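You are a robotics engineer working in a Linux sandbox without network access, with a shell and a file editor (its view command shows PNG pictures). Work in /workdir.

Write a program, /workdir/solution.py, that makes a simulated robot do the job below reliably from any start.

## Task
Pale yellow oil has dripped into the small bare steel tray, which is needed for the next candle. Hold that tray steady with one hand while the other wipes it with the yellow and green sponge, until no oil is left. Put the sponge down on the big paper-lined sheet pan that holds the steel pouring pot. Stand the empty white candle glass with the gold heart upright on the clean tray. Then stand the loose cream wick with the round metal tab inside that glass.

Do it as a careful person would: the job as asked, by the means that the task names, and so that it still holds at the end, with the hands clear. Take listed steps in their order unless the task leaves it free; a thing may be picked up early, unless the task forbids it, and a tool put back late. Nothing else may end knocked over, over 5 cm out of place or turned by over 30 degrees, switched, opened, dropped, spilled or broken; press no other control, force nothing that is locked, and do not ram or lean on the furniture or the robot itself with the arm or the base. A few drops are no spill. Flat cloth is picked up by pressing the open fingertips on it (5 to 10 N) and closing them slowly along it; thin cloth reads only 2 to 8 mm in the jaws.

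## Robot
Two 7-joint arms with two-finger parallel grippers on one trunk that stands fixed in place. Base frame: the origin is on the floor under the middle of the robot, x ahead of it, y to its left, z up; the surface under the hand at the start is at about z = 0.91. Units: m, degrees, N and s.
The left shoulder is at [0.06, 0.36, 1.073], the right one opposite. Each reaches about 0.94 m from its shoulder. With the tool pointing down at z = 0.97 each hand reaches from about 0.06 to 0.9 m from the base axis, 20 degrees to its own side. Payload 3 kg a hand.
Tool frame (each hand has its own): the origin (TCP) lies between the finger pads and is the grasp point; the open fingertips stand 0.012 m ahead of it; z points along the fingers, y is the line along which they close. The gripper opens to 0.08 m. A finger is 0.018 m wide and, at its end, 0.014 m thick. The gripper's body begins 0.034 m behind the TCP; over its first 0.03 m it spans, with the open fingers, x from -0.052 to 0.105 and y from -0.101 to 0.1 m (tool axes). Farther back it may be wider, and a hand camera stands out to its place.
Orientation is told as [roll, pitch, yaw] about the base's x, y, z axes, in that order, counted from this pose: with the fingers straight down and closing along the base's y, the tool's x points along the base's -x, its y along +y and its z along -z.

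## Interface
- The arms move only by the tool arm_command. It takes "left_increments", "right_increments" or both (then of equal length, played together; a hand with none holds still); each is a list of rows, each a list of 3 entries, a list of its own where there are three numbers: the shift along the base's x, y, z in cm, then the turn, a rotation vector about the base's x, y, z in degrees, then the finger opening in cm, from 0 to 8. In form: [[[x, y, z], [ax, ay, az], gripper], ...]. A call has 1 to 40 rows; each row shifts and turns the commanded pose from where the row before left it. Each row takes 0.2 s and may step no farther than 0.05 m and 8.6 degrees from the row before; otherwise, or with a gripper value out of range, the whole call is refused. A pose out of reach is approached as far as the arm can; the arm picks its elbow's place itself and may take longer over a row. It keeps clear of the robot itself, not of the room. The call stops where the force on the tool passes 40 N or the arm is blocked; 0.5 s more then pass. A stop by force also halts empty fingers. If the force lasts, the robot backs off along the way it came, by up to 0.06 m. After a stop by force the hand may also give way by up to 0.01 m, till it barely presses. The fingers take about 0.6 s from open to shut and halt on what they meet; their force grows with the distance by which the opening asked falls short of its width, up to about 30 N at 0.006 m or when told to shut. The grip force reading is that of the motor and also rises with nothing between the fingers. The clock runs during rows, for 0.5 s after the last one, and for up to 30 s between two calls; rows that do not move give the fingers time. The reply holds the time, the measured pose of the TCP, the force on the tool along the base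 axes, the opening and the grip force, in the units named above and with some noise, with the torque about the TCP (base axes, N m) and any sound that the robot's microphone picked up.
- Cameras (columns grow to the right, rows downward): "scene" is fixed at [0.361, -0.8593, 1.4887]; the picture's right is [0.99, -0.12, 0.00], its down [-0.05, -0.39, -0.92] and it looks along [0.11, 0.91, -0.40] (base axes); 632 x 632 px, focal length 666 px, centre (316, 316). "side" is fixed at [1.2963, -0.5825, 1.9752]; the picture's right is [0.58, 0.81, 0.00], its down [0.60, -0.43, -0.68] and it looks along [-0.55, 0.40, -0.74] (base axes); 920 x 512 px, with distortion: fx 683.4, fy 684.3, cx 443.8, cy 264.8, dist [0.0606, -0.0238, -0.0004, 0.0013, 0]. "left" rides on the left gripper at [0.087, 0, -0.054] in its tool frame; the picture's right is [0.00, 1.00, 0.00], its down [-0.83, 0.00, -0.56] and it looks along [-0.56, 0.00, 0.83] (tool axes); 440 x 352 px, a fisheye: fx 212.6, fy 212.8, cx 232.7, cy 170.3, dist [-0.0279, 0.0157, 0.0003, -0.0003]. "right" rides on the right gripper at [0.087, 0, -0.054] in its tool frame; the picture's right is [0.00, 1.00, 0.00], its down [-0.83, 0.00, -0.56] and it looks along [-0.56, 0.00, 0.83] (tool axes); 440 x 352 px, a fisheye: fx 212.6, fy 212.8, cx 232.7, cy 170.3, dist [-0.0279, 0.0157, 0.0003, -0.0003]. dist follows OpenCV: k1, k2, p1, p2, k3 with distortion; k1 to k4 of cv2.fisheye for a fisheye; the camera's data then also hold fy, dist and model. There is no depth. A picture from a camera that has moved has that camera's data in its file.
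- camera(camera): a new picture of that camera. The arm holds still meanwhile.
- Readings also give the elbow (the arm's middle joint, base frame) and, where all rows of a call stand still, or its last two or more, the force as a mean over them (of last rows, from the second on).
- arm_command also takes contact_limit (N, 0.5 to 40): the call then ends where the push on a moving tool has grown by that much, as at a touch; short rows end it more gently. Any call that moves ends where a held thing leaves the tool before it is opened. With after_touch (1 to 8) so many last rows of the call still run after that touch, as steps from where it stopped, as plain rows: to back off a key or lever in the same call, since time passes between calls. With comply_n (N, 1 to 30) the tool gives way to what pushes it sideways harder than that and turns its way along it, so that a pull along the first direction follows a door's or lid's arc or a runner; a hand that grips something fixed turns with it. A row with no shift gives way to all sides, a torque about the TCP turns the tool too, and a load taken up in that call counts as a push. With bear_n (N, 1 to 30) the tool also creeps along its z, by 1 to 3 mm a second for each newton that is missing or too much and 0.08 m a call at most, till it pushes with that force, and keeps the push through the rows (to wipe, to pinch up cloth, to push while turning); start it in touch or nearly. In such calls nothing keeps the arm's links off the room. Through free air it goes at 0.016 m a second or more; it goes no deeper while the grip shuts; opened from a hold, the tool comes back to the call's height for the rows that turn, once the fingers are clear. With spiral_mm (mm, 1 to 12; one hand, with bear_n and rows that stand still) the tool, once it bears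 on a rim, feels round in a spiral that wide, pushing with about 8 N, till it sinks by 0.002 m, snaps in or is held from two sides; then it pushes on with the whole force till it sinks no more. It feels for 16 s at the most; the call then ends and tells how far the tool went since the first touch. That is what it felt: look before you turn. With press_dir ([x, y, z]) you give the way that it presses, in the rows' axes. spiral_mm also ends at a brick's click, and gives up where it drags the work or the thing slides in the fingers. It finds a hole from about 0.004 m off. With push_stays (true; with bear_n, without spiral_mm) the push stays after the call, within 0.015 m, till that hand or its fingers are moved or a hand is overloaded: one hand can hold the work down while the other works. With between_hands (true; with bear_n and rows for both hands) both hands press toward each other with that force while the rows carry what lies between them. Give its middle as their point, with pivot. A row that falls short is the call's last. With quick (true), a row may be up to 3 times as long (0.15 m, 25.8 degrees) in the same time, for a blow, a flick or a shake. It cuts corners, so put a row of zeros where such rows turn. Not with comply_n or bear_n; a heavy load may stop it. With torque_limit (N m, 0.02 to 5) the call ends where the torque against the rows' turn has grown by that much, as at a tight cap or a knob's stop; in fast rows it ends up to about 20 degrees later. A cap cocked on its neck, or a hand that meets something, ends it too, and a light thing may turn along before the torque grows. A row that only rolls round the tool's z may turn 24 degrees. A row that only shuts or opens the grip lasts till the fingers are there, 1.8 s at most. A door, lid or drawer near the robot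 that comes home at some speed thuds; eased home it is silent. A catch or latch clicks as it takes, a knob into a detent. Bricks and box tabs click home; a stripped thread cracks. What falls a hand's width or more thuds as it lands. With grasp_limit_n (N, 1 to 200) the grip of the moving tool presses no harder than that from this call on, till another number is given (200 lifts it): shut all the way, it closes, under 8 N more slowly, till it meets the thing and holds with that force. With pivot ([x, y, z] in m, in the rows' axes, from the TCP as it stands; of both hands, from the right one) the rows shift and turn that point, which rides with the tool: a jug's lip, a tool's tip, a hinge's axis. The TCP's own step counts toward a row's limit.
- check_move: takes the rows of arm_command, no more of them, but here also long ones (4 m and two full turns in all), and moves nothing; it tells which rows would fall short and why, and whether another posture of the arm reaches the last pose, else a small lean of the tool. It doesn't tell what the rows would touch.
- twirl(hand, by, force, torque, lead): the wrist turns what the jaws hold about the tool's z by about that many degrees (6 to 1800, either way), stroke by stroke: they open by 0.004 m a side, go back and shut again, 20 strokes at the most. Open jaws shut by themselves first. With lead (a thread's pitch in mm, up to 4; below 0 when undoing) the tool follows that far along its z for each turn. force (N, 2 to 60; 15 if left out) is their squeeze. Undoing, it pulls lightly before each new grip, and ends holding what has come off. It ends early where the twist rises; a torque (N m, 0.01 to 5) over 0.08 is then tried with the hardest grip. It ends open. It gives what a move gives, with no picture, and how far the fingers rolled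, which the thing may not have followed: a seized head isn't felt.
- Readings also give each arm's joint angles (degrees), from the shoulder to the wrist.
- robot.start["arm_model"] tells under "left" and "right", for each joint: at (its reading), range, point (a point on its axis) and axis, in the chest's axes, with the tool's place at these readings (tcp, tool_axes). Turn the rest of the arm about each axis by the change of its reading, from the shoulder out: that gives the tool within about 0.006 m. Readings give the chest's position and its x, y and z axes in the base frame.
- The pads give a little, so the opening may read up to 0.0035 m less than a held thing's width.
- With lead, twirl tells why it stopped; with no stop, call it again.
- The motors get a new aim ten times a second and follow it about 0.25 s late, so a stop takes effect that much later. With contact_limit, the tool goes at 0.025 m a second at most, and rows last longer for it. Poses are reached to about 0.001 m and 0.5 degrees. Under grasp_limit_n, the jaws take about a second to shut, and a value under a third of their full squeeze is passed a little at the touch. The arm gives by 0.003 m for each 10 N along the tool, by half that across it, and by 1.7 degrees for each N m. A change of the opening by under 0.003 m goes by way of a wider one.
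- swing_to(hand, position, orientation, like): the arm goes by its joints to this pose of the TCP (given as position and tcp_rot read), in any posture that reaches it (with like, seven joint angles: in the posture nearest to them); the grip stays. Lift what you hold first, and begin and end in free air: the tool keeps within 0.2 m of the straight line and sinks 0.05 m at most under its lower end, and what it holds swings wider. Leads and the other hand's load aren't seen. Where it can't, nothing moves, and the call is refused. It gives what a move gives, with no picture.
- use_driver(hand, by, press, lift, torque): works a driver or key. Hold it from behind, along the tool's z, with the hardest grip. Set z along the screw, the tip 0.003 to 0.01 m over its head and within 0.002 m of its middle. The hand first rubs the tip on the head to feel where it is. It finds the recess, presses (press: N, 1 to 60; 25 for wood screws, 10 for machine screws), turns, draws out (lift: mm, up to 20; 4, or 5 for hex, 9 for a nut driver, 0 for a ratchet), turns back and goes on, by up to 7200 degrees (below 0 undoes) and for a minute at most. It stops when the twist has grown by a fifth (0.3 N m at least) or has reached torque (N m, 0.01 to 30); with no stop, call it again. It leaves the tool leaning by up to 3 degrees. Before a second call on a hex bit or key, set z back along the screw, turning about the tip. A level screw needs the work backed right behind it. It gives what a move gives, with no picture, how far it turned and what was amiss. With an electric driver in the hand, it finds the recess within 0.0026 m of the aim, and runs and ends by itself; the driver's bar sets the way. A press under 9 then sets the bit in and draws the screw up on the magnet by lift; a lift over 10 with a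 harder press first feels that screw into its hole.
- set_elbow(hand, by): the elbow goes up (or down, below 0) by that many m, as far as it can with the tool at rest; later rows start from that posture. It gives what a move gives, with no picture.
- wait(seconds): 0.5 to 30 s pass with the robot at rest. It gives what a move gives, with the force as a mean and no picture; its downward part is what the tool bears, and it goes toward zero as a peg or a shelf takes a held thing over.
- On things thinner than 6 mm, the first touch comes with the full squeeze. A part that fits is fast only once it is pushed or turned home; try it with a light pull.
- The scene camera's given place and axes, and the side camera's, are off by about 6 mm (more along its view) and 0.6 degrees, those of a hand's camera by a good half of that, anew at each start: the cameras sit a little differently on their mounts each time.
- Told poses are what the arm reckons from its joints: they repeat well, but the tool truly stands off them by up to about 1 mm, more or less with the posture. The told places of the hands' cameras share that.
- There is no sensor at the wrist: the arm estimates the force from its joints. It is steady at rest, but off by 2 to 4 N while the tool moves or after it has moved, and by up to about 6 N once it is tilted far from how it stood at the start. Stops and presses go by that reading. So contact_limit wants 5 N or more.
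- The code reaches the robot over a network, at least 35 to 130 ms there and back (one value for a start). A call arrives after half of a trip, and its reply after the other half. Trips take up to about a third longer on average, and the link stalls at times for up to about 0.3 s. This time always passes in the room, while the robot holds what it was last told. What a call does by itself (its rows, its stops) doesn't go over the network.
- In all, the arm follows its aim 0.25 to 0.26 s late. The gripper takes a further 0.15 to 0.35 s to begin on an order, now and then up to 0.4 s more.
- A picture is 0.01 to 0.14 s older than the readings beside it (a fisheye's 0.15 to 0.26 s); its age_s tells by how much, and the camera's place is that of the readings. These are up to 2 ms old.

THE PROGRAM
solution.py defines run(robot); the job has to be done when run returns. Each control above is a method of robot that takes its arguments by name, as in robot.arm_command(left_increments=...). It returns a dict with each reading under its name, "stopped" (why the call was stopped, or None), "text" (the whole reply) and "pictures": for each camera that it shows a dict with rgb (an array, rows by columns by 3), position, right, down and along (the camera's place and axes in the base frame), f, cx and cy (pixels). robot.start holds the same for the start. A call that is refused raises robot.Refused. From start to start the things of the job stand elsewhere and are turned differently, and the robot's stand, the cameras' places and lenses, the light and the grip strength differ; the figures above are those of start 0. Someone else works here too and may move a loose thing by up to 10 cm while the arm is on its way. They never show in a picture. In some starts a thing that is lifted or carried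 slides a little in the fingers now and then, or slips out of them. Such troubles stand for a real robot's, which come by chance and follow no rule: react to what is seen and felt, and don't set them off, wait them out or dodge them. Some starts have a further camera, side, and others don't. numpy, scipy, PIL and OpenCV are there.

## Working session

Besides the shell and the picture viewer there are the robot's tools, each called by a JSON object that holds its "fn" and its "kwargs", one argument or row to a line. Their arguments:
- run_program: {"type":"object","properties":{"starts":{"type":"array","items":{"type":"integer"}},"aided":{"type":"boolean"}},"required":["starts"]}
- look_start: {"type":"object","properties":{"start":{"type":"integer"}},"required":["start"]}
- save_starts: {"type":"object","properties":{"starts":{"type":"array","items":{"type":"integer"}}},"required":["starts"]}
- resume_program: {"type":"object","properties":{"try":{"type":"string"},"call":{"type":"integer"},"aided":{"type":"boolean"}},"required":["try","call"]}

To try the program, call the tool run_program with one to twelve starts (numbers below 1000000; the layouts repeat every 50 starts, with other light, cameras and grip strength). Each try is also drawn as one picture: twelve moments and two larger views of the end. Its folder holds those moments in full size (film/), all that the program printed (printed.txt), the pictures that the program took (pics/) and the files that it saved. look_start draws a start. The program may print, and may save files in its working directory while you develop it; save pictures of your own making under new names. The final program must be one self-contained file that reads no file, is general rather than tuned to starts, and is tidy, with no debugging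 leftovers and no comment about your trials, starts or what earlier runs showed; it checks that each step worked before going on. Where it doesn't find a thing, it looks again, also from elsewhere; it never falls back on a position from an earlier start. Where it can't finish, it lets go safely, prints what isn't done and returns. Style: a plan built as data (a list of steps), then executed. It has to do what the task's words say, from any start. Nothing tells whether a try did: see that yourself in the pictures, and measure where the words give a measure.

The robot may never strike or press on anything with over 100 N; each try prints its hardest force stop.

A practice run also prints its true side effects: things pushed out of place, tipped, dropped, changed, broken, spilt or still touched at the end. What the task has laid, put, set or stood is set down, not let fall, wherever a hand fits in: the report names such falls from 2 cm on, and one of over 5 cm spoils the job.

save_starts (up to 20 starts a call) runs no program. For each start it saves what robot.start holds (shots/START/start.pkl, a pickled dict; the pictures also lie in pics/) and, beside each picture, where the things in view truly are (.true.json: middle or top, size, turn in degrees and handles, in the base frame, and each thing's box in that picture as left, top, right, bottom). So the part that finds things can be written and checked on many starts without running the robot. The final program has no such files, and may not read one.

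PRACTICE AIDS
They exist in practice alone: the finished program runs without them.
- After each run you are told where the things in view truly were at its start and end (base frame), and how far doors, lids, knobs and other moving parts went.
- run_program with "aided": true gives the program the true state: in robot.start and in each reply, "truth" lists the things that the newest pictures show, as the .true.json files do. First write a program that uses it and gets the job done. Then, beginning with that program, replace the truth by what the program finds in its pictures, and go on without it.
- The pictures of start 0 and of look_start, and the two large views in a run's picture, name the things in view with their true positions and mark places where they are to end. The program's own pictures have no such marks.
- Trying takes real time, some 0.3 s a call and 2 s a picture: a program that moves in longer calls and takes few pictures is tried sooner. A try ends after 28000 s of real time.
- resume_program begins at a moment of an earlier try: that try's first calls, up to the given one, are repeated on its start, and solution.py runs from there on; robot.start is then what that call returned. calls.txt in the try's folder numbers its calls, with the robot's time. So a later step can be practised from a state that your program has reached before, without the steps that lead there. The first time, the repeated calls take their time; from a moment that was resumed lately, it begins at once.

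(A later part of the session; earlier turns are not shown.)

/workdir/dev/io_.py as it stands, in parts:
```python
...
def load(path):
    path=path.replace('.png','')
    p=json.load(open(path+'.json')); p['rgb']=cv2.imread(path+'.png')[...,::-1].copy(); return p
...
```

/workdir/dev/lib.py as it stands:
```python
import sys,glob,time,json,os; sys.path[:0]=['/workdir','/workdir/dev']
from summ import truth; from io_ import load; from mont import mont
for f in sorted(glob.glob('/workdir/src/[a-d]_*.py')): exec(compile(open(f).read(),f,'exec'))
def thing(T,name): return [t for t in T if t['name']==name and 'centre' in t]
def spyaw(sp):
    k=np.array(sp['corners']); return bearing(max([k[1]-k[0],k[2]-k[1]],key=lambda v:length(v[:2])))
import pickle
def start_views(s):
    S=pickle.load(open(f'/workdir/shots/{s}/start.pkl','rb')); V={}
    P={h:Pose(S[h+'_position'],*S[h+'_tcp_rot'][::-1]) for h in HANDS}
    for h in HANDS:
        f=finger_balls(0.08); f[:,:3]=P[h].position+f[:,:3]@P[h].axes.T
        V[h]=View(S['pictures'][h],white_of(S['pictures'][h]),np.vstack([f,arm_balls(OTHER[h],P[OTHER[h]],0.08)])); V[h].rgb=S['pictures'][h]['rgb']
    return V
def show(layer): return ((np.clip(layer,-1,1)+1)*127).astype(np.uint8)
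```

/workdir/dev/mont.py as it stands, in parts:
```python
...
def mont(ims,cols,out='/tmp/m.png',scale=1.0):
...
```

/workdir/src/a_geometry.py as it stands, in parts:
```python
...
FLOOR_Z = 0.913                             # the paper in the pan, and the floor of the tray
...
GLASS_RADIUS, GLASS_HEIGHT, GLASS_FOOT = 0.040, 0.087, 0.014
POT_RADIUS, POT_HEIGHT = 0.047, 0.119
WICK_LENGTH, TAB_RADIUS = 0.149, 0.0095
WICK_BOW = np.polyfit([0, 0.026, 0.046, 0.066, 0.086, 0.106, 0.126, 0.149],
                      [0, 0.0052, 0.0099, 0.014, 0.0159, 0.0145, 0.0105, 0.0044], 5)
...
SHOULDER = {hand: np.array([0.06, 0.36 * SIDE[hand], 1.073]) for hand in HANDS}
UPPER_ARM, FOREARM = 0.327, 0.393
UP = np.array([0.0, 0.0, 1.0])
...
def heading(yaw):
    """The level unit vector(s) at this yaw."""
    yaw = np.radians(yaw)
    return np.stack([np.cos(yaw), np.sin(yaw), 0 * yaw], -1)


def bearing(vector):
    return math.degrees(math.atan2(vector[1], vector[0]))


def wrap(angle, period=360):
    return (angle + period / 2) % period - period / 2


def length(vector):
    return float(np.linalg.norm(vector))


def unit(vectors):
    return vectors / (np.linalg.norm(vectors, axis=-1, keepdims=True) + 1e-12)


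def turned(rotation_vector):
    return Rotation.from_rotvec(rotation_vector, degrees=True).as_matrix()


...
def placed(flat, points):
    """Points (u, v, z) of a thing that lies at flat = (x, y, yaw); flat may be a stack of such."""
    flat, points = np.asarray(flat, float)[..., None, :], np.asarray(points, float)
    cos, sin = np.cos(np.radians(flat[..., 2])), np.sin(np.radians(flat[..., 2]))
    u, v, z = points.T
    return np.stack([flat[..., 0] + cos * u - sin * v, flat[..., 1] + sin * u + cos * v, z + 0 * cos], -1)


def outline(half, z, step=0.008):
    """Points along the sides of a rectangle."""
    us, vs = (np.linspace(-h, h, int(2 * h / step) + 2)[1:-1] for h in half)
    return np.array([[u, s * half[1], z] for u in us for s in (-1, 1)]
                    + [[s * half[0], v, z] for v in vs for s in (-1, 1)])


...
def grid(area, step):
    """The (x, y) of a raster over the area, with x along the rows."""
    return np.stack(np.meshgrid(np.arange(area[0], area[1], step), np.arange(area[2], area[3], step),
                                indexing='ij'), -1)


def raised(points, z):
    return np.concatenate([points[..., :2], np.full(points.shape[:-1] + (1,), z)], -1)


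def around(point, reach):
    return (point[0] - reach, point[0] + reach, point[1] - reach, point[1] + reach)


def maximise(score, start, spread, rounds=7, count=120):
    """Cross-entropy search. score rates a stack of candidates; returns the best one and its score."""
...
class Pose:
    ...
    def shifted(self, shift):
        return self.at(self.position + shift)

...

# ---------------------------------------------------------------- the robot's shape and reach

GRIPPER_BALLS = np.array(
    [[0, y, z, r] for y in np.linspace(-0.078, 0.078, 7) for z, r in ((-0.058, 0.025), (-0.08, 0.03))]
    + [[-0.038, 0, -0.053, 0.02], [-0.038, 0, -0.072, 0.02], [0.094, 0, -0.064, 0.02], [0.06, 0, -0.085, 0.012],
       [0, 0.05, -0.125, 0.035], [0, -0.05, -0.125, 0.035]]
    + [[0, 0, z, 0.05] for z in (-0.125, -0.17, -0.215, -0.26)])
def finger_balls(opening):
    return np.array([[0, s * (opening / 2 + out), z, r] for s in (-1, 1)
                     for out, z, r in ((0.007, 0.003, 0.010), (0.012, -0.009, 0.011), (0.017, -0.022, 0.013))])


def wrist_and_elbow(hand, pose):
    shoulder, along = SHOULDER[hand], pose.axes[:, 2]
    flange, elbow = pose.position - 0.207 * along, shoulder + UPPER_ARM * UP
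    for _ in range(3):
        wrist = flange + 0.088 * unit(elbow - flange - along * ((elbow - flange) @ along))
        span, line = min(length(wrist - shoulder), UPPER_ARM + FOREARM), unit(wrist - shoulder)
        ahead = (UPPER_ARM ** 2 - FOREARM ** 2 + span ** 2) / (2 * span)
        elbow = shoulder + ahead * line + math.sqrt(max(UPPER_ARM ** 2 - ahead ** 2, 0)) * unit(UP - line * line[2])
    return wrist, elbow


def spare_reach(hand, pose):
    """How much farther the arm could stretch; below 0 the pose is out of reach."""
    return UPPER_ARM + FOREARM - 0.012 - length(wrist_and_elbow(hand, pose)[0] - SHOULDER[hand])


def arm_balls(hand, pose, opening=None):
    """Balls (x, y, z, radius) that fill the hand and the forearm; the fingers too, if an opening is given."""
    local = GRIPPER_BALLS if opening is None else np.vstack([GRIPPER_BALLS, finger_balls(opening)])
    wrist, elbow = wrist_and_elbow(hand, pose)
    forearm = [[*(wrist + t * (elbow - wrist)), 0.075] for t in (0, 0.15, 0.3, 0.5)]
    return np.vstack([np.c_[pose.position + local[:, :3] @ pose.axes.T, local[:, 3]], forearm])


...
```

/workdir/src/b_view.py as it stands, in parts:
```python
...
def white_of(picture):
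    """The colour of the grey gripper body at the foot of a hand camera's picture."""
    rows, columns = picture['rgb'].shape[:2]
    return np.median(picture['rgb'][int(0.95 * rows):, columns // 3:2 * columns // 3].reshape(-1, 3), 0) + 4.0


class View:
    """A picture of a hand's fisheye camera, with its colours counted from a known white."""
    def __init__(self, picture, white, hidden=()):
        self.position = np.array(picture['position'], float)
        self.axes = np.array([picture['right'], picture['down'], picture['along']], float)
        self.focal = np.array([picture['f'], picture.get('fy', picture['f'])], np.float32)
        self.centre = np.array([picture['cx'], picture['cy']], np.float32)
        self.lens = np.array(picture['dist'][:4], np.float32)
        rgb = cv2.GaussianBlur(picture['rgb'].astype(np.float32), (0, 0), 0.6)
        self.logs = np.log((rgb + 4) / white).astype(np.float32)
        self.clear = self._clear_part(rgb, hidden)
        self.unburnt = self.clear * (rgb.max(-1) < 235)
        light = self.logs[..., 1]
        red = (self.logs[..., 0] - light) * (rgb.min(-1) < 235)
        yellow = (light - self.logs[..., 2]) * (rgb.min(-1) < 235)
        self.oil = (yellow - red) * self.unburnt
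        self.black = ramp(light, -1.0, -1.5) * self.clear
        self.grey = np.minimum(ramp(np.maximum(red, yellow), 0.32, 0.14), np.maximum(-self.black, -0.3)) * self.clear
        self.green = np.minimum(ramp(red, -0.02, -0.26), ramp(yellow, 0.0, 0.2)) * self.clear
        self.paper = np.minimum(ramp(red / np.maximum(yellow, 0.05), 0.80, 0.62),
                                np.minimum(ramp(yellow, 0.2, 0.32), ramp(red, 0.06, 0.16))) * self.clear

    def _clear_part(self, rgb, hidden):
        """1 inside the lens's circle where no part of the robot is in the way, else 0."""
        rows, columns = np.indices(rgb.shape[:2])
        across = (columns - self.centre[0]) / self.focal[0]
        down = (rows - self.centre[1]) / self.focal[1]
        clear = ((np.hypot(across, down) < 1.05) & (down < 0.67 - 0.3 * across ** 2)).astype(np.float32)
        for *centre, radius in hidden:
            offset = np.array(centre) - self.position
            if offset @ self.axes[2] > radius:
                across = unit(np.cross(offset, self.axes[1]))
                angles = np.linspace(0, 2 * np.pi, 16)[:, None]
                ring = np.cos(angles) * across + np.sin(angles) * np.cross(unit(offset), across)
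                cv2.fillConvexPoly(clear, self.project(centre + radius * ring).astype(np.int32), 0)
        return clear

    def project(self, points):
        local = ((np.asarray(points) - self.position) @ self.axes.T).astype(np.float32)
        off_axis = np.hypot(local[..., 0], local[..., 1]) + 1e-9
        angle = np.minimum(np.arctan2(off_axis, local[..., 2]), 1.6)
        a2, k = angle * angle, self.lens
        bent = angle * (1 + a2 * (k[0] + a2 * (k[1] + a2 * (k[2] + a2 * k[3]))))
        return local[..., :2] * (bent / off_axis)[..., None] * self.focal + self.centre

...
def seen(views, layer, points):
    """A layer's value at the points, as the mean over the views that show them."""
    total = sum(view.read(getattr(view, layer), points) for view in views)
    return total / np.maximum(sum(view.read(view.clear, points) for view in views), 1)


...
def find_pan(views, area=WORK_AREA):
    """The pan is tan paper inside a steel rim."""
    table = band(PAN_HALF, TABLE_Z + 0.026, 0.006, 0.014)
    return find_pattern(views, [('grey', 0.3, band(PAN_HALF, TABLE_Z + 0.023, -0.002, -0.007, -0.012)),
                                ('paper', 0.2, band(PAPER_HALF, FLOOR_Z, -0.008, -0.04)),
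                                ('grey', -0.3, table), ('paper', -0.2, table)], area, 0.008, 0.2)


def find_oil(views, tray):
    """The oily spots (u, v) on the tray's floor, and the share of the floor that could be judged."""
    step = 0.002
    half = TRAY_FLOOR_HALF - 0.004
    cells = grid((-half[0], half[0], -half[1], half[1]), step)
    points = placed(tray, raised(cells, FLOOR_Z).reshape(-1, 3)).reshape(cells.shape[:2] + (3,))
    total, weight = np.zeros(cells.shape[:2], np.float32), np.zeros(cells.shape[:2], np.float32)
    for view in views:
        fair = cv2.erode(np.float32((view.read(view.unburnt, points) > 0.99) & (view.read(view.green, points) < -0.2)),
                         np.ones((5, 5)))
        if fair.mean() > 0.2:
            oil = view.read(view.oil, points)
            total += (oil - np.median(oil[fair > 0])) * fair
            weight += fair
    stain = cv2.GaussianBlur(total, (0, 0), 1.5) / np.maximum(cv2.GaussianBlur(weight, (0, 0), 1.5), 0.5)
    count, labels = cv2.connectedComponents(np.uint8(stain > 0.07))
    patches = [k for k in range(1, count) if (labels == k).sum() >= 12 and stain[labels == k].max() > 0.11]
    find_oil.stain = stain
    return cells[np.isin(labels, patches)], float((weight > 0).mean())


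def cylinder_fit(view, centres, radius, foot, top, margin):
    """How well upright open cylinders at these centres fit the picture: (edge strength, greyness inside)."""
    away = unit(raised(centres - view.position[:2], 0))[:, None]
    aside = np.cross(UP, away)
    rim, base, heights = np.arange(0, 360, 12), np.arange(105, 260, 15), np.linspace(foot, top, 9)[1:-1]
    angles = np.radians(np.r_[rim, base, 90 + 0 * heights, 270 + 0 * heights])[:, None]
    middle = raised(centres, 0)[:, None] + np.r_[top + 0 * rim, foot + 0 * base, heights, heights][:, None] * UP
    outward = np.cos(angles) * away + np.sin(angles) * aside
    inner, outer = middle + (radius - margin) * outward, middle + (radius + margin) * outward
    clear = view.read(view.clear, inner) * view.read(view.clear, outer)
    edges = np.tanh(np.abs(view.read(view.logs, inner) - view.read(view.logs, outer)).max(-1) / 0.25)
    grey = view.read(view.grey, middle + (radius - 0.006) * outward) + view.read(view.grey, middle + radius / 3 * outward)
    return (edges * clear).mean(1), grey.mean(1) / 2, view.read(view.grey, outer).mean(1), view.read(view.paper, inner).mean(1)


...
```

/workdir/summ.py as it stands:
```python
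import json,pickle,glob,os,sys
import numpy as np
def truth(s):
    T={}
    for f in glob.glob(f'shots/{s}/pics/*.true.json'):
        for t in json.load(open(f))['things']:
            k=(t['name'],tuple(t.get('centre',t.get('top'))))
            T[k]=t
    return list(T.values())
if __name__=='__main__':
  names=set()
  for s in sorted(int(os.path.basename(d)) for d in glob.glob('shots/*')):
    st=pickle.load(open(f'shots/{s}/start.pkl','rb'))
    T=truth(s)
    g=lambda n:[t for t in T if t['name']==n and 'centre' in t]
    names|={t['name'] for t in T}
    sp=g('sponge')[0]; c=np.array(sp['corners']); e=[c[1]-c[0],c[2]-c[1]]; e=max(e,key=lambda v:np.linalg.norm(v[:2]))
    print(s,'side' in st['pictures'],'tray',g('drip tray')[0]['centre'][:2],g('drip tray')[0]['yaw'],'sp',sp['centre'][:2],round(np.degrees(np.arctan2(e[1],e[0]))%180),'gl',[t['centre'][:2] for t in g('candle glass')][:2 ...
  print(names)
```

```bash
cd /workdir; python - <<'E'
p='src/a_geometry.py'; s=open(p).read()
s=s.replace("POT_RADIUS, POT_HEIGHT = 0.047, 0.119\n","")
s=s.replace("UPPER_ARM + FOREARM - 0.012 -","UPPER_ARM + FOREARM - 0.006 -")
s=s.replace('''

# ---------------------------------------------------------------- the robot's shape and reach
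''','''

Frame = namedtuple('Frame', 'position axes')


def relative(frame, base):
    """The frame as seen from the base."""
    return Frame((frame.position - base.position) @ base.axes, base.axes.T @ frame.axes)


def carried(frame, base):
    """Where a frame that rides on the base is in the room."""
    return Frame(base.position + base.axes @ frame.position, base.axes @ frame.axes)


def wick_shape(along):
    """Points of the wick in its own frame: the origin is the tab, z stands on the tab, the wick bows toward x."""
    along = np.asarray(along, float)
    return np.stack([np.polyval(WICK_BOW, along), 0 * along, along], -1)


def wick_point(wick, along):
    return wick.position + wick.axes @ wick_shape(along)


def wick_direction(wick, along):
    return unit(wick_point(wick, along + 0.004) - wick_point(wick, along - 0.004))


def lying_wicks(flats, bow):
    """The frames of wicks that rest on the tab's edge and the tip, bowed to the left (1) or the right (-1).

    flats holds the (x, y, yaw) of their middles.
    """
    along = unit(heading(flats[:, 2]) - 0.052 * UP)
    across = bow * heading(flats[:, 2] + 90)
    tabs = raised(flats[:, :2] - WICK_LENGTH / 2 * along[:, :2], FLOOR_Z + TAB_RADIUS - 0.001)
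    return Frame(tabs, np.stack([across, np.cross(along, across), along], -1))


# ---------------------------------------------------------------- the robot's shape and reach
''')
s=s.replace('''def arm_balls(''','''def within_reach(hand, pose):
    """The pose, drawn toward the shoulder as far as the arm needs."""
    lack = max(0.01 - spare_reach(hand, pose), 0)
    return pose.shifted(1.1 * lack * heading(bearing(SHOULDER[hand] - pose.position)))


def arm_balls(''')
s=s.replace('''    local = GRIPPER_BALLS if opening is None else np.vstack([GRIPPER_BALLS, finger_balls(opening)])
''','''    local = np.vstack([GRIPPER_BALLS, finger_balls(opening)])
''').replace("def arm_balls(hand, pose, opening=None):","def arm_balls(hand, pose, opening):").replace("fill the hand and the forearm; the fingers too, if an opening is given.","fill the fingers, the hand and the forearm.")
s=s.replace("np.vstack([np.c_[pose.position + local[:, :3] @ pose.axes.T, local[:, 3]], forearm])","np.vstack([balls_on(pose, local), forearm])")
s=s.replace('''def wrist_and_elbow(''','''def balls_on(pose, balls):
    return np.c_[pose.position + balls[:, :3] @ pose.axes.T, balls[:, 3]]


def wrist_and_elbow(''')
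open(p,'w').write(s)

p='src/b_view.py'; s=open(p).read()
s=s[:s.index('def cylinder_fit')]
s=s.replace("        self.oil = ","        self.strand = np.dstack([self.logs[..., 2], red + yellow, self.clear])\n        self.oil = ")
s=s.replace('''    total, weight = np.zeros(cells.shape[:2], np.float32), np.zeros(cells.shape[:2], np.float32)
''','''    stain = np.full(cells.shape[:2], np.nan)
''').replace('''            total += (oil - np.median(oil[fair > 0])) * fair
            weight += fair
    stain = cv2.GaussianBlur(total, (0, 0), 1.5) / np.maximum(cv2.GaussianBlur(weight, (0, 0), 1.5), 0.5)
''','''            oil = cv2.GaussianBlur((oil - np.median(oil[fair > 0])) * fair, (0, 0), 1.5)
            stain = np.fmin(stain, np.where(fair > 0, oil, np.nan))     # a reflection shows in one view only
''').replace("np.uint8(stain > 0.07)","np.uint8(stain > 0.06)").replace("max() > 0.11","max() > 0.1").replace("float((weight > 0).mean())","float(np.isfinite(stain).mean())")
s+='''def glass_fit(view, centres, margin):
    """How well a white glass that stands at each of these centres fits the picture."""
    away = unit(raised(centres - view.position[:2], 0))[:, None]
    foot, top, radius = FLOOR_Z + GLASS_FOOT, FLOOR_Z + GLASS_HEIGHT, GLASS_RADIUS - 0.001
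    rim, base, sides = np.arange(0, 360, 12), np.arange(105, 260, 15), np.linspace(foot, top, 9)[1:-1]
    angles = np.radians(np.r_[rim, base, 90 + 0 * sides, 270 + 0 * sides])[:, None]
    middle = raised(centres, 0)[:, None] + np.r_[top + 0 * rim, foot + 0 * base, sides, sides][:, None] * UP
    outward = np.cos(angles) * away + np.sin(angles) * np.cross(UP, away)
    inner, outer = middle + (radius - margin) * outward, middle + (radius + margin) * outward
    edge = np.tanh(np.abs(view.read(view.logs, inner) - view.read(view.logs, outer)).max(-1) / 0.25)
    edge *= view.read(view.clear, inner) * view.read(view.clear, outer)
    grey = sum(view.read(view.grey, middle + share * radius * outward) for share in (0.35, 0.85)) / 2
    return (0.5 * edge + 0.5 * grey - 0.15 * np.maximum(view.read(view.grey, outer), -0.5)).mean(1)


def find_glass(views, area):
    """The (x, y) of the white glass, standing upright, or None."""
    def score(centres, margin=0.002):
        return np.mean([glass_fit(view, centres, margin) for view in views], 0)

    cells = grid(area, 0.007).reshape(-1, 2)
    rough = np.concatenate([score(part, 0.005) for part in np.array_split(cells, len(cells) // 2000 + 1)])
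    centre, fit = maximise(score, cells[rough.argmax()], [0.004, 0.004], 4, 60)
    find_glass.fit = fit
    return centre if fit > 0.55 else None


def strand_evidence(middle, one_side, other_side):
    """0 to 1 for a thin line that is paler than what lies on both sides of it, or warmer than grey sides."""
    rise = np.minimum(middle - one_side, middle - other_side) - 0.25 * np.abs(one_side - other_side)
    warm = rise[..., 1] * (np.maximum(one_side[..., 1], other_side[..., 1]) < 0.4)
    clear = middle[..., 2] * one_side[..., 2] * other_side[..., 2]
    return np.tanh(np.maximum(np.maximum(rise[..., 0], warm), 0) / 0.2) * clear * (middle[..., 1] > 0.05)


def wick_fit(view, wicks):
    """How well each of a stack of wick frames fits the picture, from 0 to 1."""
    def shown(local):
        points = wicks.position[:, None] + np.einsum('nij,mj->nmi', wicks.axes, local)
        return view.project(points), np.linalg.norm(points - view.position, axis=-1, keepdims=True)

    def read(layer, pixels):
        return cv2.remap(layer, pixels.astype(np.float32), None, cv2.INTER_LINEAR)

    line, distance = shown(wick_shape(np.linspace(0.01, WICK_LENGTH - 0.003, 26)))
    aside = unit(np.gradient(line, axis=1))[..., ::-1] * [1, -1] * (0.0014 * view.focal[0] / distance + 1.8)
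    strand = strand_evidence(*(read(view.strand, line + k * aside) for k in (0, -1, 1)))
    edge, _ = shown(TAB_RADIUS * heading(np.arange(0, 360, 30)))
    outward = unit(edge - edge.mean(1, keepdims=True))
    step = np.abs(read(view.logs, edge - 1.2 * outward) - read(view.logs, edge + 2.0 * outward)).max(-1)
    return 0.75 * strand.mean(1) + 0.25 * (np.tanh(step / 0.25) * read(view.clear, edge)).mean(1)


def lying_wick_guesses(view, area, count=6):
    """The (x, y, yaw) and bow of the places where thin pale lines follow the wick's curve best."""
    step, pad = 0.0025, 32
    raster = view.read(view.strand, raised(grid(area, step / 2), FLOOR_Z + 0.005))
    lines = []
    for direction in np.arange(8) * 22.5:
        shift = np.rint(3 * heading(direction + 90)[:2]).astype(int)
        evidence = strand_evidence(raster, np.roll(raster, shift, (0, 1)), np.roll(raster, -shift, (0, 1)))
        lines.append(np.pad(cv2.dilate(np.float32(evidence), np.ones((3, 3)))[::2, ::2], pad))
    rows, columns = np.array(lines[0].shape) - 2 * pad
    shape, guesses = wick_shape(np.linspace(0.01, WICK_LENGTH - 0.003, 16)), []
    for bow in (-1, 1):
        for yaw in range(0, 360, 4):
            points = placed([0, 0, yaw], np.c_[shape[:, 2] - WICK_LENGTH / 2, bow * shape[:, 0], shape[:, 1]])
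            total = np.zeros((rows, columns), np.float32)
            for (i, j), along in zip(np.rint(points[:, :2] / step).astype(int) + pad, np.gradient(points, axis=0)):
                total += lines[round(bearing(along) / 22.5) % 8][i:i + rows, j:j + columns]
            _, best, _, (column, row) = cv2.minMaxLoc(total)
            guesses.append((best, np.array([area[0] + row * step, area[2] + column * step, yaw]), bow))
    chosen = []
    for _, flat, bow in sorted(guesses, key=lambda guess: -guess[0]):
        if all(length(flat[:2] - other[:2]) > 0.02 or abs(wrap(flat[2] - other[2])) > 20 for other, _ in chosen):
            chosen.append((flat, bow))
    return chosen[:count]


def find_lying_wick(views, area):
    """The frame of the wick where it lies on its side, or None."""
    found = []
    for view in views:
        for flat, bow in lying_wick_guesses(view, area):
            flat, fit = maximise(lambda flats: wick_fit(view, lying_wicks(flats, bow)), flat, [0.003, 0.003, 2], 5, 80)
            found.append((fit, Frame(*(part[0] for part in lying_wicks(flat[None], bow)))))
    fit, wick = max(found, key=lambda entry: entry[0])
    find_lying_wick.fit = sorted([round(f[0], 2) for f in found])[::-1]
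    return wick if fit > 0.45 else None


def refit_wick(views, wick, along, shift, turn):
    """The best frame near this one, and its fit.

    The wick may have shifted along its own axes and turned about them, round its point at along, by about so much.
    """
    pivot, spread = wick_shape(along), np.r_[shift, turn]

    def frames(changes):
        turns = turned(changes[:, 3:])
        return Frame(wick.position + (pivot + changes[:, :3] - turns @ pivot) @ wick.axes.T, wick.axes @ turns)

    def score(changes):
        fit = np.mean([wick_fit(view, frames(changes)) for view in views], 0)
        return fit - 0.008 * ((changes / spread) ** 2).sum(1)

    change, fit = maximise(score, np.zeros(6), spread, rounds=8, count=700)
    return Frame(*(part[0] for part in frames(change[None]))), fit
'''
open(p,'w').write(s)
E
cat >> dev/lib.py <<'E'
def run_view(run,name,start=None):
    p=load(f'/workdir/runs/{run}/pics/{name}'); h=name.split('_')[1]
    w=white_of(load(f"/workdir/runs/{start or run}/pics/000_{h}"))
    v=View(p,w); v.rgb=p['rgb']; return v
def draw_wick(v,w,im=None,col=(255,0,0)):
    im=v.rgb[...,::-1].copy() if im is None else im
    if w is None: return im
    for q in v.project(np.vstack([w.position+wick_shape(np.linspace(0,WICK_LENGTH,12))@w.axes.T,w.position+TAB_RADIUS*heading(np.arange(0,360,45))@w.axes.T])): cv2.circle(im,tuple(np.rint(q).astype(int)),1,col,-1)
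    return im
E
cat > dev/t5.py <<'E'
from lib import *
for s in range(0,30):
    V=start_views(s); T=truth(s); o=np.array(thing(T,'tabbed wick')[0]['centre'][:2])-[.749,-.077]
    A=(o[0]+.5,o[0]+.95,o[1]-.35,o[1]+.2); t0=time.time()
    w=find_lying_wick([V['right']],A); print(s,find_lying_wick.fit,None if w is None else (((w.position[:2]-o-[.674,-.0738])*1000).round(),round(bearing(w.axes[:,2]),1),w.axes[1,0].round()),'%.2f'%(time.time()-t0))
for run,names,o in(('004_start11',['003_right','006_right','023_right','026_right'],np.array([.1,.05])),('003_start0',['003_right','006_right','008_right'],np.zeros(2))):
  for n in names:
    v=run_view(run,n); A=(o[0]+.5,o[0]+.95,o[1]-.35,o[1]+.2)
    w=find_lying_wick([v],A); print(n,find_lying_wick.fit,None if w is None else (((w.position[:2]-o-[.674,-.0738])*1000).round(),round(bearing(w.axes[:,2]),1),w.axes[1,0].round()))
    g=find_glass([v],A); print('  glass %.2f'%find_glass.fit,None if g is None else ((g-o-[.716,-.009])*1000).round())
for run,n in(('004_start11','021_right'),('005_start11','059_left'),('005_start11','062_left'),('005_start11','067_left'),('005_start11','087_left'),('005_start11','088_right')):
    v=run_view(run,n,'004_start11'); g=find_glass([v],around([.52,.18],.12)); print(n,'  glass %.2f'%find_glass.fit,g)
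E
python dev/t5.py
```

```text
0 [0.69, 0.64, 0.64, 0.62, 0.57, 0.52] (array([-90., 102.]), 78.7, np.float64(0.0)) 0.17
1 [0.63, 0.61, 0.57, 0.57, 0.5, 0.42] (array([ -86., -114.]), -79.4, np.float64(-0.0)) 0.13
2 [0.69, 0.65, 0.62, 0.57, 0.57, 0.48] (array([  22., -229.]), 169.2, np.float64(-1.0)) 0.12
3 [0.66, 0.63, 0.62, 0.62, 0.61, 0.46] (array([  14., -228.]), 169.0, np.float64(-1.0)) 0.12
4 [0.66, 0.62, 0.61, 0.6, 0.57, 0.57] (array([-102.,  -49.]), 79.3, np.float64(0.0)) 0.12
5 [0.69, 0.69, 0.66, 0.63, 0.58, 0.57] (array([  59., -225.]), 169.3, np.float64(-1.0)) 0.13
6 [0.64, 0.61, 0.6, 0.58, 0.57, 0.54] (array([-96., -87.]), 79.1, np.float64(0.0)) 0.13
7 [0.71, 0.66, 0.66, 0.62, 0.59, 0.54] (array([  60., -221.]), 169.5, np.float64(-1.0)) 0.15
8 [0.65, 0.62, 0.62, 0.59, 0.58, 0.54] (array([ 173., -232.]), 169.4, np.float64(-1.0)) 0.16
9 [0.61, 0.6, 0.57, 0.57, 0.56, 0.43] (array([  11., -223.]), 169.6, np.float64(-1.0)) 0.12
10 [0.6, 0.56, 0.56, 0.53, 0.39, 0.38] (array([  20., -229.]), 169.7, np.float64(-1.0)) 0.12
11 [0.66, 0.65, 0.61, 0.56, 0.56, 0.55] (array([-96.,  49.]), 96.5, np.float64(0.0)) 0.13
12 [0.68, 0.66, 0.65, 0.63, 0.55, 0.38] (array([  45., -230.]), 7.6, np.float64(-1.0)) 0.13
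13 [0.67, 0.64, 0.63, 0.63, 0.61, 0.53] (array([-89.,  73.]), -97.0, np.float64(-0.0)) 0.14
14 [0.66, 0.64, 0.63, 0.62, 0.62, 0.43] (array([  31., -226.]), 170.4, np.float64(-1.0)) 0.13
15 [0.64, 0.62, 0.62, 0.58, 0.57, 0.55] (array([-88.,  -8.]), -97.8, np.float64(-0.0)) 0.14
16 [0.68, 0.68, 0.67, 0.67, 0.65, 0.64] (array([-96., -12.]), 79.3, np.float64(0.0)) 0.13
17 [0.73, 0.65, 0.61, 0.59, 0.57, 0.41] (array([ 194., -234.]), 169.6, np.float64(-1.0)) 0.13
18 [0.69, 0.68, 0.68, 0.68, 0.68, 0.65] (array([ 112., -225.]), 170.3, np.float64(-1.0)) 0.12
19 [0.6, 0.59, 0.58, 0.53, 0.48, 0.35] (array([ -93., -111.]), -78.2, np.float64(-0.0)) 0.12
20 [0.73, 0.67, 0.66, 0.64, 0.61, 0.51] (array([-100.,  -81.]), -79.5, np.float64(-0.0)) 0.12
21 [0.7, 0.7, 0.61, 0.61, 0.55, 0.5] (array([ -46., -220.]), 7.9, np.float64(-1.0)) 0.12
22 [0.66, 0.64, 0.62, 0.62, 0.61, 0.56] (array([  62., -227.]), 169.0, np.float64(-1.0)) 0.11
23 [0.64, 0.64, 0.62, 0.57, 0.54, 0.44] (array([ -35., -220.]), 9.3, np.float64(-1.0)) 0.12
24 [0.73, 0.73, 0.69, 0.68, 0.67, 0.61] (array([-84.,  91.]), 79.1, np.float64(0.0)) 0.26
25 [0.64, 0.63, 0.63, 0.6, 0.6, 0.42] (array([ -99., -158.]), 96.1, np.float64(0.0)) 0.16
26 [0.69, 0.66, 0.54, 0.5, 0.5, 0.48] (array([  18., -231.]), 169.9, np.float64(-1.0)) 0.23
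27 [0.68, 0.65, 0.65, 0.63, 0.62, 0.59] (array([-100.,   92.]), -94.8, np.float64(-0.0)) 0.11
28 [0.68, 0.66, 0.62, 0.58, 0.54, 0.49] (array([  18., -225.]), 168.7, np.float64(-1.0)) 0.11
29 [0.74, 0.72, 0.7, 0.68, 0.67, 0.66] (array([-100.,  -28.]), -82.1, np.float64(-0.0)) 0.12
003_right [0.72, 0.49, 0.49, 0.45, 0.41, 0.41] (array([-8.,  5.]), -2.9, np.float64(-1.0))
  glass 0.82 [ 0. -0.]
006_right [0.88, 0.53, 0.51, 0.49, 0.48, 0.44] (array([-3.,  2.]), -1.4, np.float64(-1.0))
  glass 0.72 [-3. -3.]
023_right [0.74, 0.43, 0.42, 0.41, 0.41, 0.36] (array([-3.,  2.]), -1.3, np.float64(-1.0))
  glass 0.45 None
026_right [0.51, 0.47, 0.39, 0.34, 0.34, 0.32] (array([164.,  -7.]), 175.7, np.float64(-1.0))
  glass 0.16 None
003_right [0.78, 0.57, 0.56, 0.54, 0.49, 0.48] (array([-0., -1.]), -0.8, np.float64(-1.0))
  glass 0.84 [ 1. -2.]
006_right [0.79, 0.67, 0.63, 0.62, 0.58, 0.54] (array([-1., -1.]), -1.1, np.float64(-1.0))
  glass 0.86 [ 0. -2.]
008_right [0.87, 0.53, 0.48, 0.43, 0.41, 0.41] (array([1., 1.]), -1.4, np.float64(-1.0))
  glass 0.65 [ 2. -2.]
021_right   glass 0.75 [0.5200095  0.18177562]
059_left   glass 0.80 [0.52091223 0.17918532]
062_left   glass 0.77 [0.52009208 0.18212007]
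067_left   glass 0.81 [0.52062375 0.18157372]
087_left   glass 0.78 [0.52006127 0.18144485]
088_right   glass 0.70 [0.52239774 0.18077949]
```

```bash
cd /workdir; python - <<'E'
p='src/b_view.py'; s=open(p).read()
i=s.index('def strand_evidence'); j=s.index('def wick_fit')
s=s[:i]+'''def strand_evidence(middle, *sides):
    """0 to 1 for a thin cream line on an even ground: paler than a coloured one, or warmer than a grey one."""
    low, high = np.min(sides, 0), np.max(sides, 0)
    rise = middle - high - 0.25 * (high - low)
    contrast = np.maximum(rise[..., 0] * (low[..., 1] > 0.35), rise[..., 1] * (high[..., 1] < 0.4))
    even = np.clip((0.6 - (high - low)[..., 0]) / 0.3, 0, 1)
    return np.tanh(np.maximum(contrast, 0) / 0.15) * even * low[..., 2] * (middle[..., 1] > 0.05)


'''+s[j:]
s=s.replace("for k in (0, -1, 1)))","for k in (0, -1, 1, -1.8, 1.8)))")
s=s.replace("strand_evidence(raster, np.roll(raster, shift, (0, 1)), np.roll(raster, -shift, (0, 1)))","strand_evidence(raster, *(np.roll(raster, k * shift, (0, 1)) for k in (-1, 1, -2, 2)))")
s=s.replace("return wick if fit > 0.45 else None","return wick if fit > 0.3 else None")
open(p,'w').write(s)
E
sed -i 's/range(0,30)/range(0,30,2)/; s/,w.axes\[1,0\].round()/,int(w.axes[1,0].round())/g' dev/t5.py; python dev/t5.py | grep -v glass
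```

```text
0 [0.66, 0.63, 0.55, 0.51, 0.42, 0.4] (array([ -97., -208.]), -12.1, 1) 0.23
2 [0.64, 0.57, 0.55, 0.49, 0.45, 0.45] (array([-100., -207.]), 7.0, -1) 0.16
4 [0.58, 0.58, 0.57, 0.56, 0.55, 0.54] (array([  16., -207.]), 170.2, -1) 0.16
6 [0.66, 0.62, 0.6, 0.59, 0.51, 0.44] (array([ -90., -204.]), -12.3, 1) 0.17
8 [0.6, 0.58, 0.58, 0.57, 0.57, 0.54] (array([  68., -215.]), -171.9, 1) 0.16
10 [0.55, 0.51, 0.44, 0.38, 0.38, 0.37] (array([ -99., -207.]), 9.3, -1) 0.16
12 [0.61, 0.61, 0.55, 0.55, 0.55, 0.54] (array([  68., -217.]), -172.1, 1) 0.16
14 [0.65, 0.63, 0.62, 0.61, 0.6, 0.59] (array([ 143., -215.]), -172.5, 1) 0.17
16 [0.69, 0.62, 0.57, 0.56, 0.55, 0.5] (array([ -85., -209.]), -9.9, 1) 0.17
18 [0.61, 0.6, 0.57, 0.56, 0.38, 0.37] (array([  98., -213.]), -171.2, 1) 0.17
20 [0.56, 0.54, 0.52, 0.5, 0.48, 0.32] (array([  38., -215.]), -170.7, 1) 0.18
22 [0.68, 0.64, 0.58, 0.57, 0.54, 0.45] (array([ -85., -208.]), -11.3, 1) 0.17
24 [0.64, 0.59, 0.59, 0.56, 0.55, 0.53] (array([ 100., -208.]), -169.6, 1) 0.18
26 [0.62, 0.61, 0.52, 0.5, 0.39, 0.39] (array([ -91., -214.]), -10.7, 1) 0.16
28 [0.59, 0.54, 0.51, 0.49, 0.44, 0.39] (array([ -85., -212.]), -10.6, 1) 0.17
003_right [0.89, 0.7, 0.58, 0.53, 0.5, 0.44] (array([-3.,  2.]), -1.4, -1)
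006_right [0.91, 0.8, 0.54, 0.51, 0.48, 0.45] (array([-2.,  2.]), -1.3, -1)
023_right [0.81, 0.46, 0.45, 0.43, 0.4, 0.36] (array([-3.,  2.]), -1.3, -1)
026_right [0.65, 0.5, 0.47, 0.38, 0.35, 0.33] (array([-1.,  1.]), -1.4, -1)
003_right [0.82, 0.54, 0.53, 0.51, 0.45, 0.41] (array([-0., -1.]), -0.9, -1)
006_right [0.83, 0.58, 0.58, 0.58, 0.51, 0.46] (array([-1., -1.]), -1.0, -1)
008_right [0.89, 0.82, 0.53, 0.51, 0.42, 0.36] (array([1., 1.]), -1.5, -1)
```

```bash
cd /workdir; python - <<'E'
p='src/b_view.py'; s=open(p).read()
s=s.replace('''        for *centre, radius in hidden:
            offset = np.array(centre) - self.position
            if offset @ self.axes[2] > radius:
                across = unit(np.cross(offset, self.axes[1]))
                angles = np.linspace(0, 2 * np.pi, 16)[:, None]
                ring = np.cos(angles) * across + np.sin(angles) * np.cross(unit(offset), across)
                cv2.fillConvexPoly(clear, self.project(centre + radius * ring).astype(np.int32), 0)
        return clear
''','''        return self._blank(clear, hidden)

    def _blank(self, layer, balls):
        angles = np.linspace(0, 2 * np.pi, 16)[:, None]
        for *centre, radius in balls:
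            offset = np.array(centre) - self.position
            if offset @ self.axes[2] > radius:
                across = unit(np.cross(offset, self.axes[1]))
                ring = np.cos(angles) * across + np.sin(angles) * np.cross(unit(offset), across)
                cv2.fillConvexPoly(layer, self.project(centre + radius * ring).astype(np.int32), 0)
        return layer

    def ignore_lines_in(self, balls):
        self.strand[..., 2] = self._blank(self.strand[..., 2].copy(), balls)
''')
s=s.replace('''def find_lying_wick(views, area):
    """The frame of the wick where it lies on its side, or None."""
    found = []
    for view in views:
''','''def find_lying_wick(views, area, rims):
    """The frame of the wick where it lies on its side, or None. rims are balls over shiny edges that aren't it."""
    found = []
    for view in views:
        view.ignore_lines_in(rims)
''').replace("return wick if fit > 0.3 else None","return wick if fit > 0.55 else None")
s=s.replace('''def lying_wick_guesses''','''def rim_balls(flat, half, z, radius):
    points = placed(flat, outline(half, z, radius))
    return np.c_[points, np.full(len(points), radius)]


def lying_wick_guesses''')
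s+='''

def free_paper(views, pan, step):
    """A raster over the pan, and for each cell how far it is from anything that isn't bare paper."""
    cells = grid(around(pan, length(PAN_HALF)), step)
    offsets = cells - pan[:2]
    inside = ((np.abs(offsets @ heading(pan[2])[:2]) < PAPER_HALF[0])
              & (np.abs(offsets @ heading(pan[2] + 90)[:2]) < PAPER_HALF[1]))
    bare = seen(views, 'paper', raised(cells, FLOOR_Z)) > 0.1
    return cells, cv2.distanceTransform(np.uint8(inside & bare), cv2.DIST_L2, 5) * step
'''
open(p,'w').write(s)
E
cat > dev/t6.py <<'E'
from lib import *
ims=[]
for s in range(0,30,1):
    V=start_views(s); T=truth(s); o=np.array(thing(T,'tabbed wick')[0]['centre'][:2])-[.749,-.077]
    pan=find_pan(list(V.values())); rims=rim_balls(pan,PAN_HALF-0.011,0.927,0.02)
    A=(o[0]+.5,o[0]+.95,o[1]-.35,o[1]+.2); t0=time.time()
    w=find_lying_wick([V['right']],A,rims); print(s,find_lying_wick.fit,None if w is None else (((w.position[:2]-o-[.674,-.0738])*1000).round(),round(bearing(w.axes[:,2]),1),w.axes[1,0].round()),'%.2f'%(time.time()-t0))
    if s<6:
        c,d=free_paper([V['right']],pan,0.002); ims+=[V['right'].read(V['right'].rgb,raised(c,FLOOR_Z))[...,::-1],show(d*40-1+(d>0)*.5)]
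mont(ims,6)
E
python dev/t6.py
```

```text
0 [0.52, 0.39, 0.32, 0.27, 0.26, 0.24] None 0.21
1 [0.54, 0.46, 0.3, 0.28, 0.23, 0.22] None 0.14
2 [0.67, 0.63, 0.4, 0.4, 0.36, 0.34] (array([0., 2.]), -2.1, np.float64(-1.0)) 0.14
3 [0.28, 0.27, 0.26, 0.25, 0.23, 0.21] None 0.13
4 [0.63, 0.35, 0.33, 0.3, 0.29, 0.28] (array([-4.,  4.]), -1.5, np.float64(-1.0)) 0.14
5 [0.62, 0.38, 0.37, 0.33, 0.32, 0.31] (array([-3.,  2.]), -1.5, np.float64(-1.0)) 0.13
6 [0.64, 0.62, 0.37, 0.34, 0.33, 0.3] (array([-2.,  5.]), -1.3, np.float64(-1.0)) 0.15
7 [0.19, 0.17, 0.16, 0.16, 0.16, 0.13] None 0.14
8 [0.63, 0.36, 0.36, 0.34, 0.29, 0.28] (array([-3., -5.]), -0.5, np.float64(-1.0)) 0.15
9 [0.45, 0.34, 0.32, 0.28, 0.25, 0.24] None 0.14
10 [0.48, 0.27, 0.23, 0.23, 0.16, 0.16] None 0.13
11 [0.45, 0.24, 0.21, 0.19, 0.19, 0.17] None 0.15
12 [0.5, 0.32, 0.29, 0.25, 0.23, 0.19] None 0.15
13 [0.46, 0.28, 0.23, 0.22, 0.22, 0.19] None 0.15
14 [0.59, 0.37, 0.35, 0.32, 0.28, 0.28] (array([6., 1.]), -1.6, np.float64(-1.0)) 0.14
15 [0.47, 0.41, 0.27, 0.26, 0.23, 0.21] None 0.14
16 [0.7, 0.47, 0.42, 0.41, 0.36, 0.34] (array([-1.,  2.]), -0.6, np.float64(-1.0)) 0.15
17 [0.5, 0.47, 0.37, 0.28, 0.28, 0.25] None 0.15
18 [0.71, 0.5, 0.42, 0.4, 0.4, 0.37] (array([2., 5.]), -1.9, np.float64(-1.0)) 0.14
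19 [0.22, 0.15, 0.1, 0.1, 0.09, 0.09] None 0.19
20 [0.71, 0.52, 0.4, 0.37, 0.36, 0.35] (array([-1.,  1.]), -1.3, np.float64(-1.0)) 0.16
21 [0.63, 0.36, 0.33, 0.31, 0.31, 0.3] (array([4., 8.]), -2.1, np.float64(-1.0)) 0.15
22 [0.48, 0.47, 0.28, 0.27, 0.25, 0.22] None 0.14
23 [0.61, 0.51, 0.38, 0.36, 0.34, 0.33] (array([-2.,  5.]), -1.6, np.float64(-1.0)) 0.14
24 [0.5, 0.3, 0.24, 0.22, 0.22, 0.2] None 0.19
25 [0.61, 0.44, 0.36, 0.35, 0.31, 0.3] (array([-5., -2.]), -2.3, np.float64(-1.0)) 0.14
26 [0.64, 0.62, 0.42, 0.4, 0.32, 0.32] (array([-8., -4.]), -1.8, np.float64(-1.0)) 0.14
27 [0.74, 0.51, 0.44, 0.4, 0.38, 0.36] (array([-7., -3.]), -1.2, np.float64(-1.0)) 0.13
28 [0.6, 0.37, 0.36, 0.34, 0.29, 0.28] (array([ 1., -2.]), -1.3, np.float64(-1.0)) 0.14
29 [0.65, 0.45, 0.41, 0.41, 0.35, 0.34] (array([-3., -3.]), -1.6, np.float64(-1.0)) 0.13
```

View /tmp/m.png

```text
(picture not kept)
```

```bash
cd /workdir; ls src; cat src/b_view.py | sed -n 1,75p
```

```text
a_geometry.py
b_view.py


# ---------------------------------------------------------------- pictures

def ramp(values, low, high):
    """-1 at low, +1 at high, a straight line in between."""
    return np.clip(2 * (values - low) / (high - low) - 1, -1, 1).astype(np.float32)


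def white_of(picture):
    """The colour of the grey gripper body at the foot of a hand camera's picture."""
    rows, columns = picture['rgb'].shape[:2]
    return np.median(picture['rgb'][int(0.95 * rows):, columns // 3:2 * columns // 3].reshape(-1, 3), 0) + 4.0


class View:
    """A picture of a hand's fisheye camera, with its colours counted from a known white."""

    def __init__(self, picture, white, hidden=()):
        self.position = np.array(picture['position'], float)
        self.axes = np.array([picture['right'], picture['down'], picture['along']], float)
        self.focal = np.array([picture['f'], picture.get('fy', picture['f'])], np.float32)
        self.centre = np.array([picture['cx'], picture['cy']], np.float32)
        self.lens = np.array(picture['dist'][:4], np.float32)
        rgb = cv2.GaussianBlur(picture['rgb'].astype(np.float32), (0, 0), 0.6)
        self.logs = np.log((rgb + 4) / white).astype(np.float32)
        self.clear = self._clear_part(rgb, hidden)
        self.unburnt = self.clear * (rgb.max(-1) < 235)
        light = self.logs[..., 1]
        red = (self.logs[..., 0] - light) * (rgb.min(-1) < 235)
        yellow = (light - self.logs[..., 2]) * (rgb.min(-1) < 235)
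        self.strand = np.dstack([self.logs[..., 2], red + yellow, self.clear])
        self.oil = (yellow - red) * self.unburnt
        self.black = ramp(light, -1.0, -1.5) * self.clear
        self.grey = np.minimum(ramp(np.maximum(red, yellow), 0.32, 0.14), np.maximum(-self.black, -0.3)) * self.clear
        self.green = np.minimum(ramp(red, -0.02, -0.26), ramp(yellow, 0.0, 0.2)) * self.clear
        self.paper = np.minimum(ramp(red / np.maximum(yellow, 0.05), 0.80, 0.62),
                                np.minimum(ramp(yellow, 0.2, 0.32), ramp(red, 0.06, 0.16))) * self.clear

    def _clear_part(self, rgb, hidden):
        """1 inside the lens's circle where no part of the robot is in the way, else 0."""
        rows, columns = np.indices(rgb.shape[:2])
        across = (columns - self.centre[0]) / self.focal[0]
        down = (rows - self.centre[1]) / self.focal[1]
        clear = ((np.hypot(across, down) < 1.05) & (down < 0.67 - 0.3 * across ** 2)).astype(np.float32)
        return self._blank(clear, hidden)

    def _blank(self, layer, balls):
        angles = np.linspace(0, 2 * np.pi, 16)[:, None]
        for *centre, radius in balls:
            offset = np.array(centre) - self.position
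            if offset @ self.axes[2] > radius:
                across = unit(np.cross(offset, self.axes[1]))
                ring = np.cos(angles) * across + np.sin(angles) * np.cross(unit(offset), across)
                cv2.fillConvexPoly(layer, self.project(centre + radius * ring).astype(np.int32), 0)
        return layer

    def ignore_lines_in(self, balls):
        self.strand[..., 2] = self._blank(self.strand[..., 2].copy(), balls)

    def project(self, points):
        local = ((np.asarray(points) - self.position) @ self.axes.T).astype(np.float32)
        off_axis = np.hypot(local[..., 0], local[..., 1]) + 1e-9
        angle = np.minimum(np.arctan2(off_axis, local[..., 2]), 1.6)
        a2, k = angle * angle, self.lens
        bent = angle * (1 + a2 * (k[0] + a2 * (k[1] + a2 * (k[2] + a2 * k[3]))))
        return local[..., :2] * (bent / off_axis)[..., None] * self.focal + self.centre

    def read(self, layer, points):
        """The layer's values at a two-dimensional stack of points in the room; 0 outside the picture."""
        return cv2.remap(layer, self.project(points), None, cv2.INTER_LINEAR)


def seen(views, layer, points):
    """A layer's value at the points, as the mean over the views that show them."""
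```

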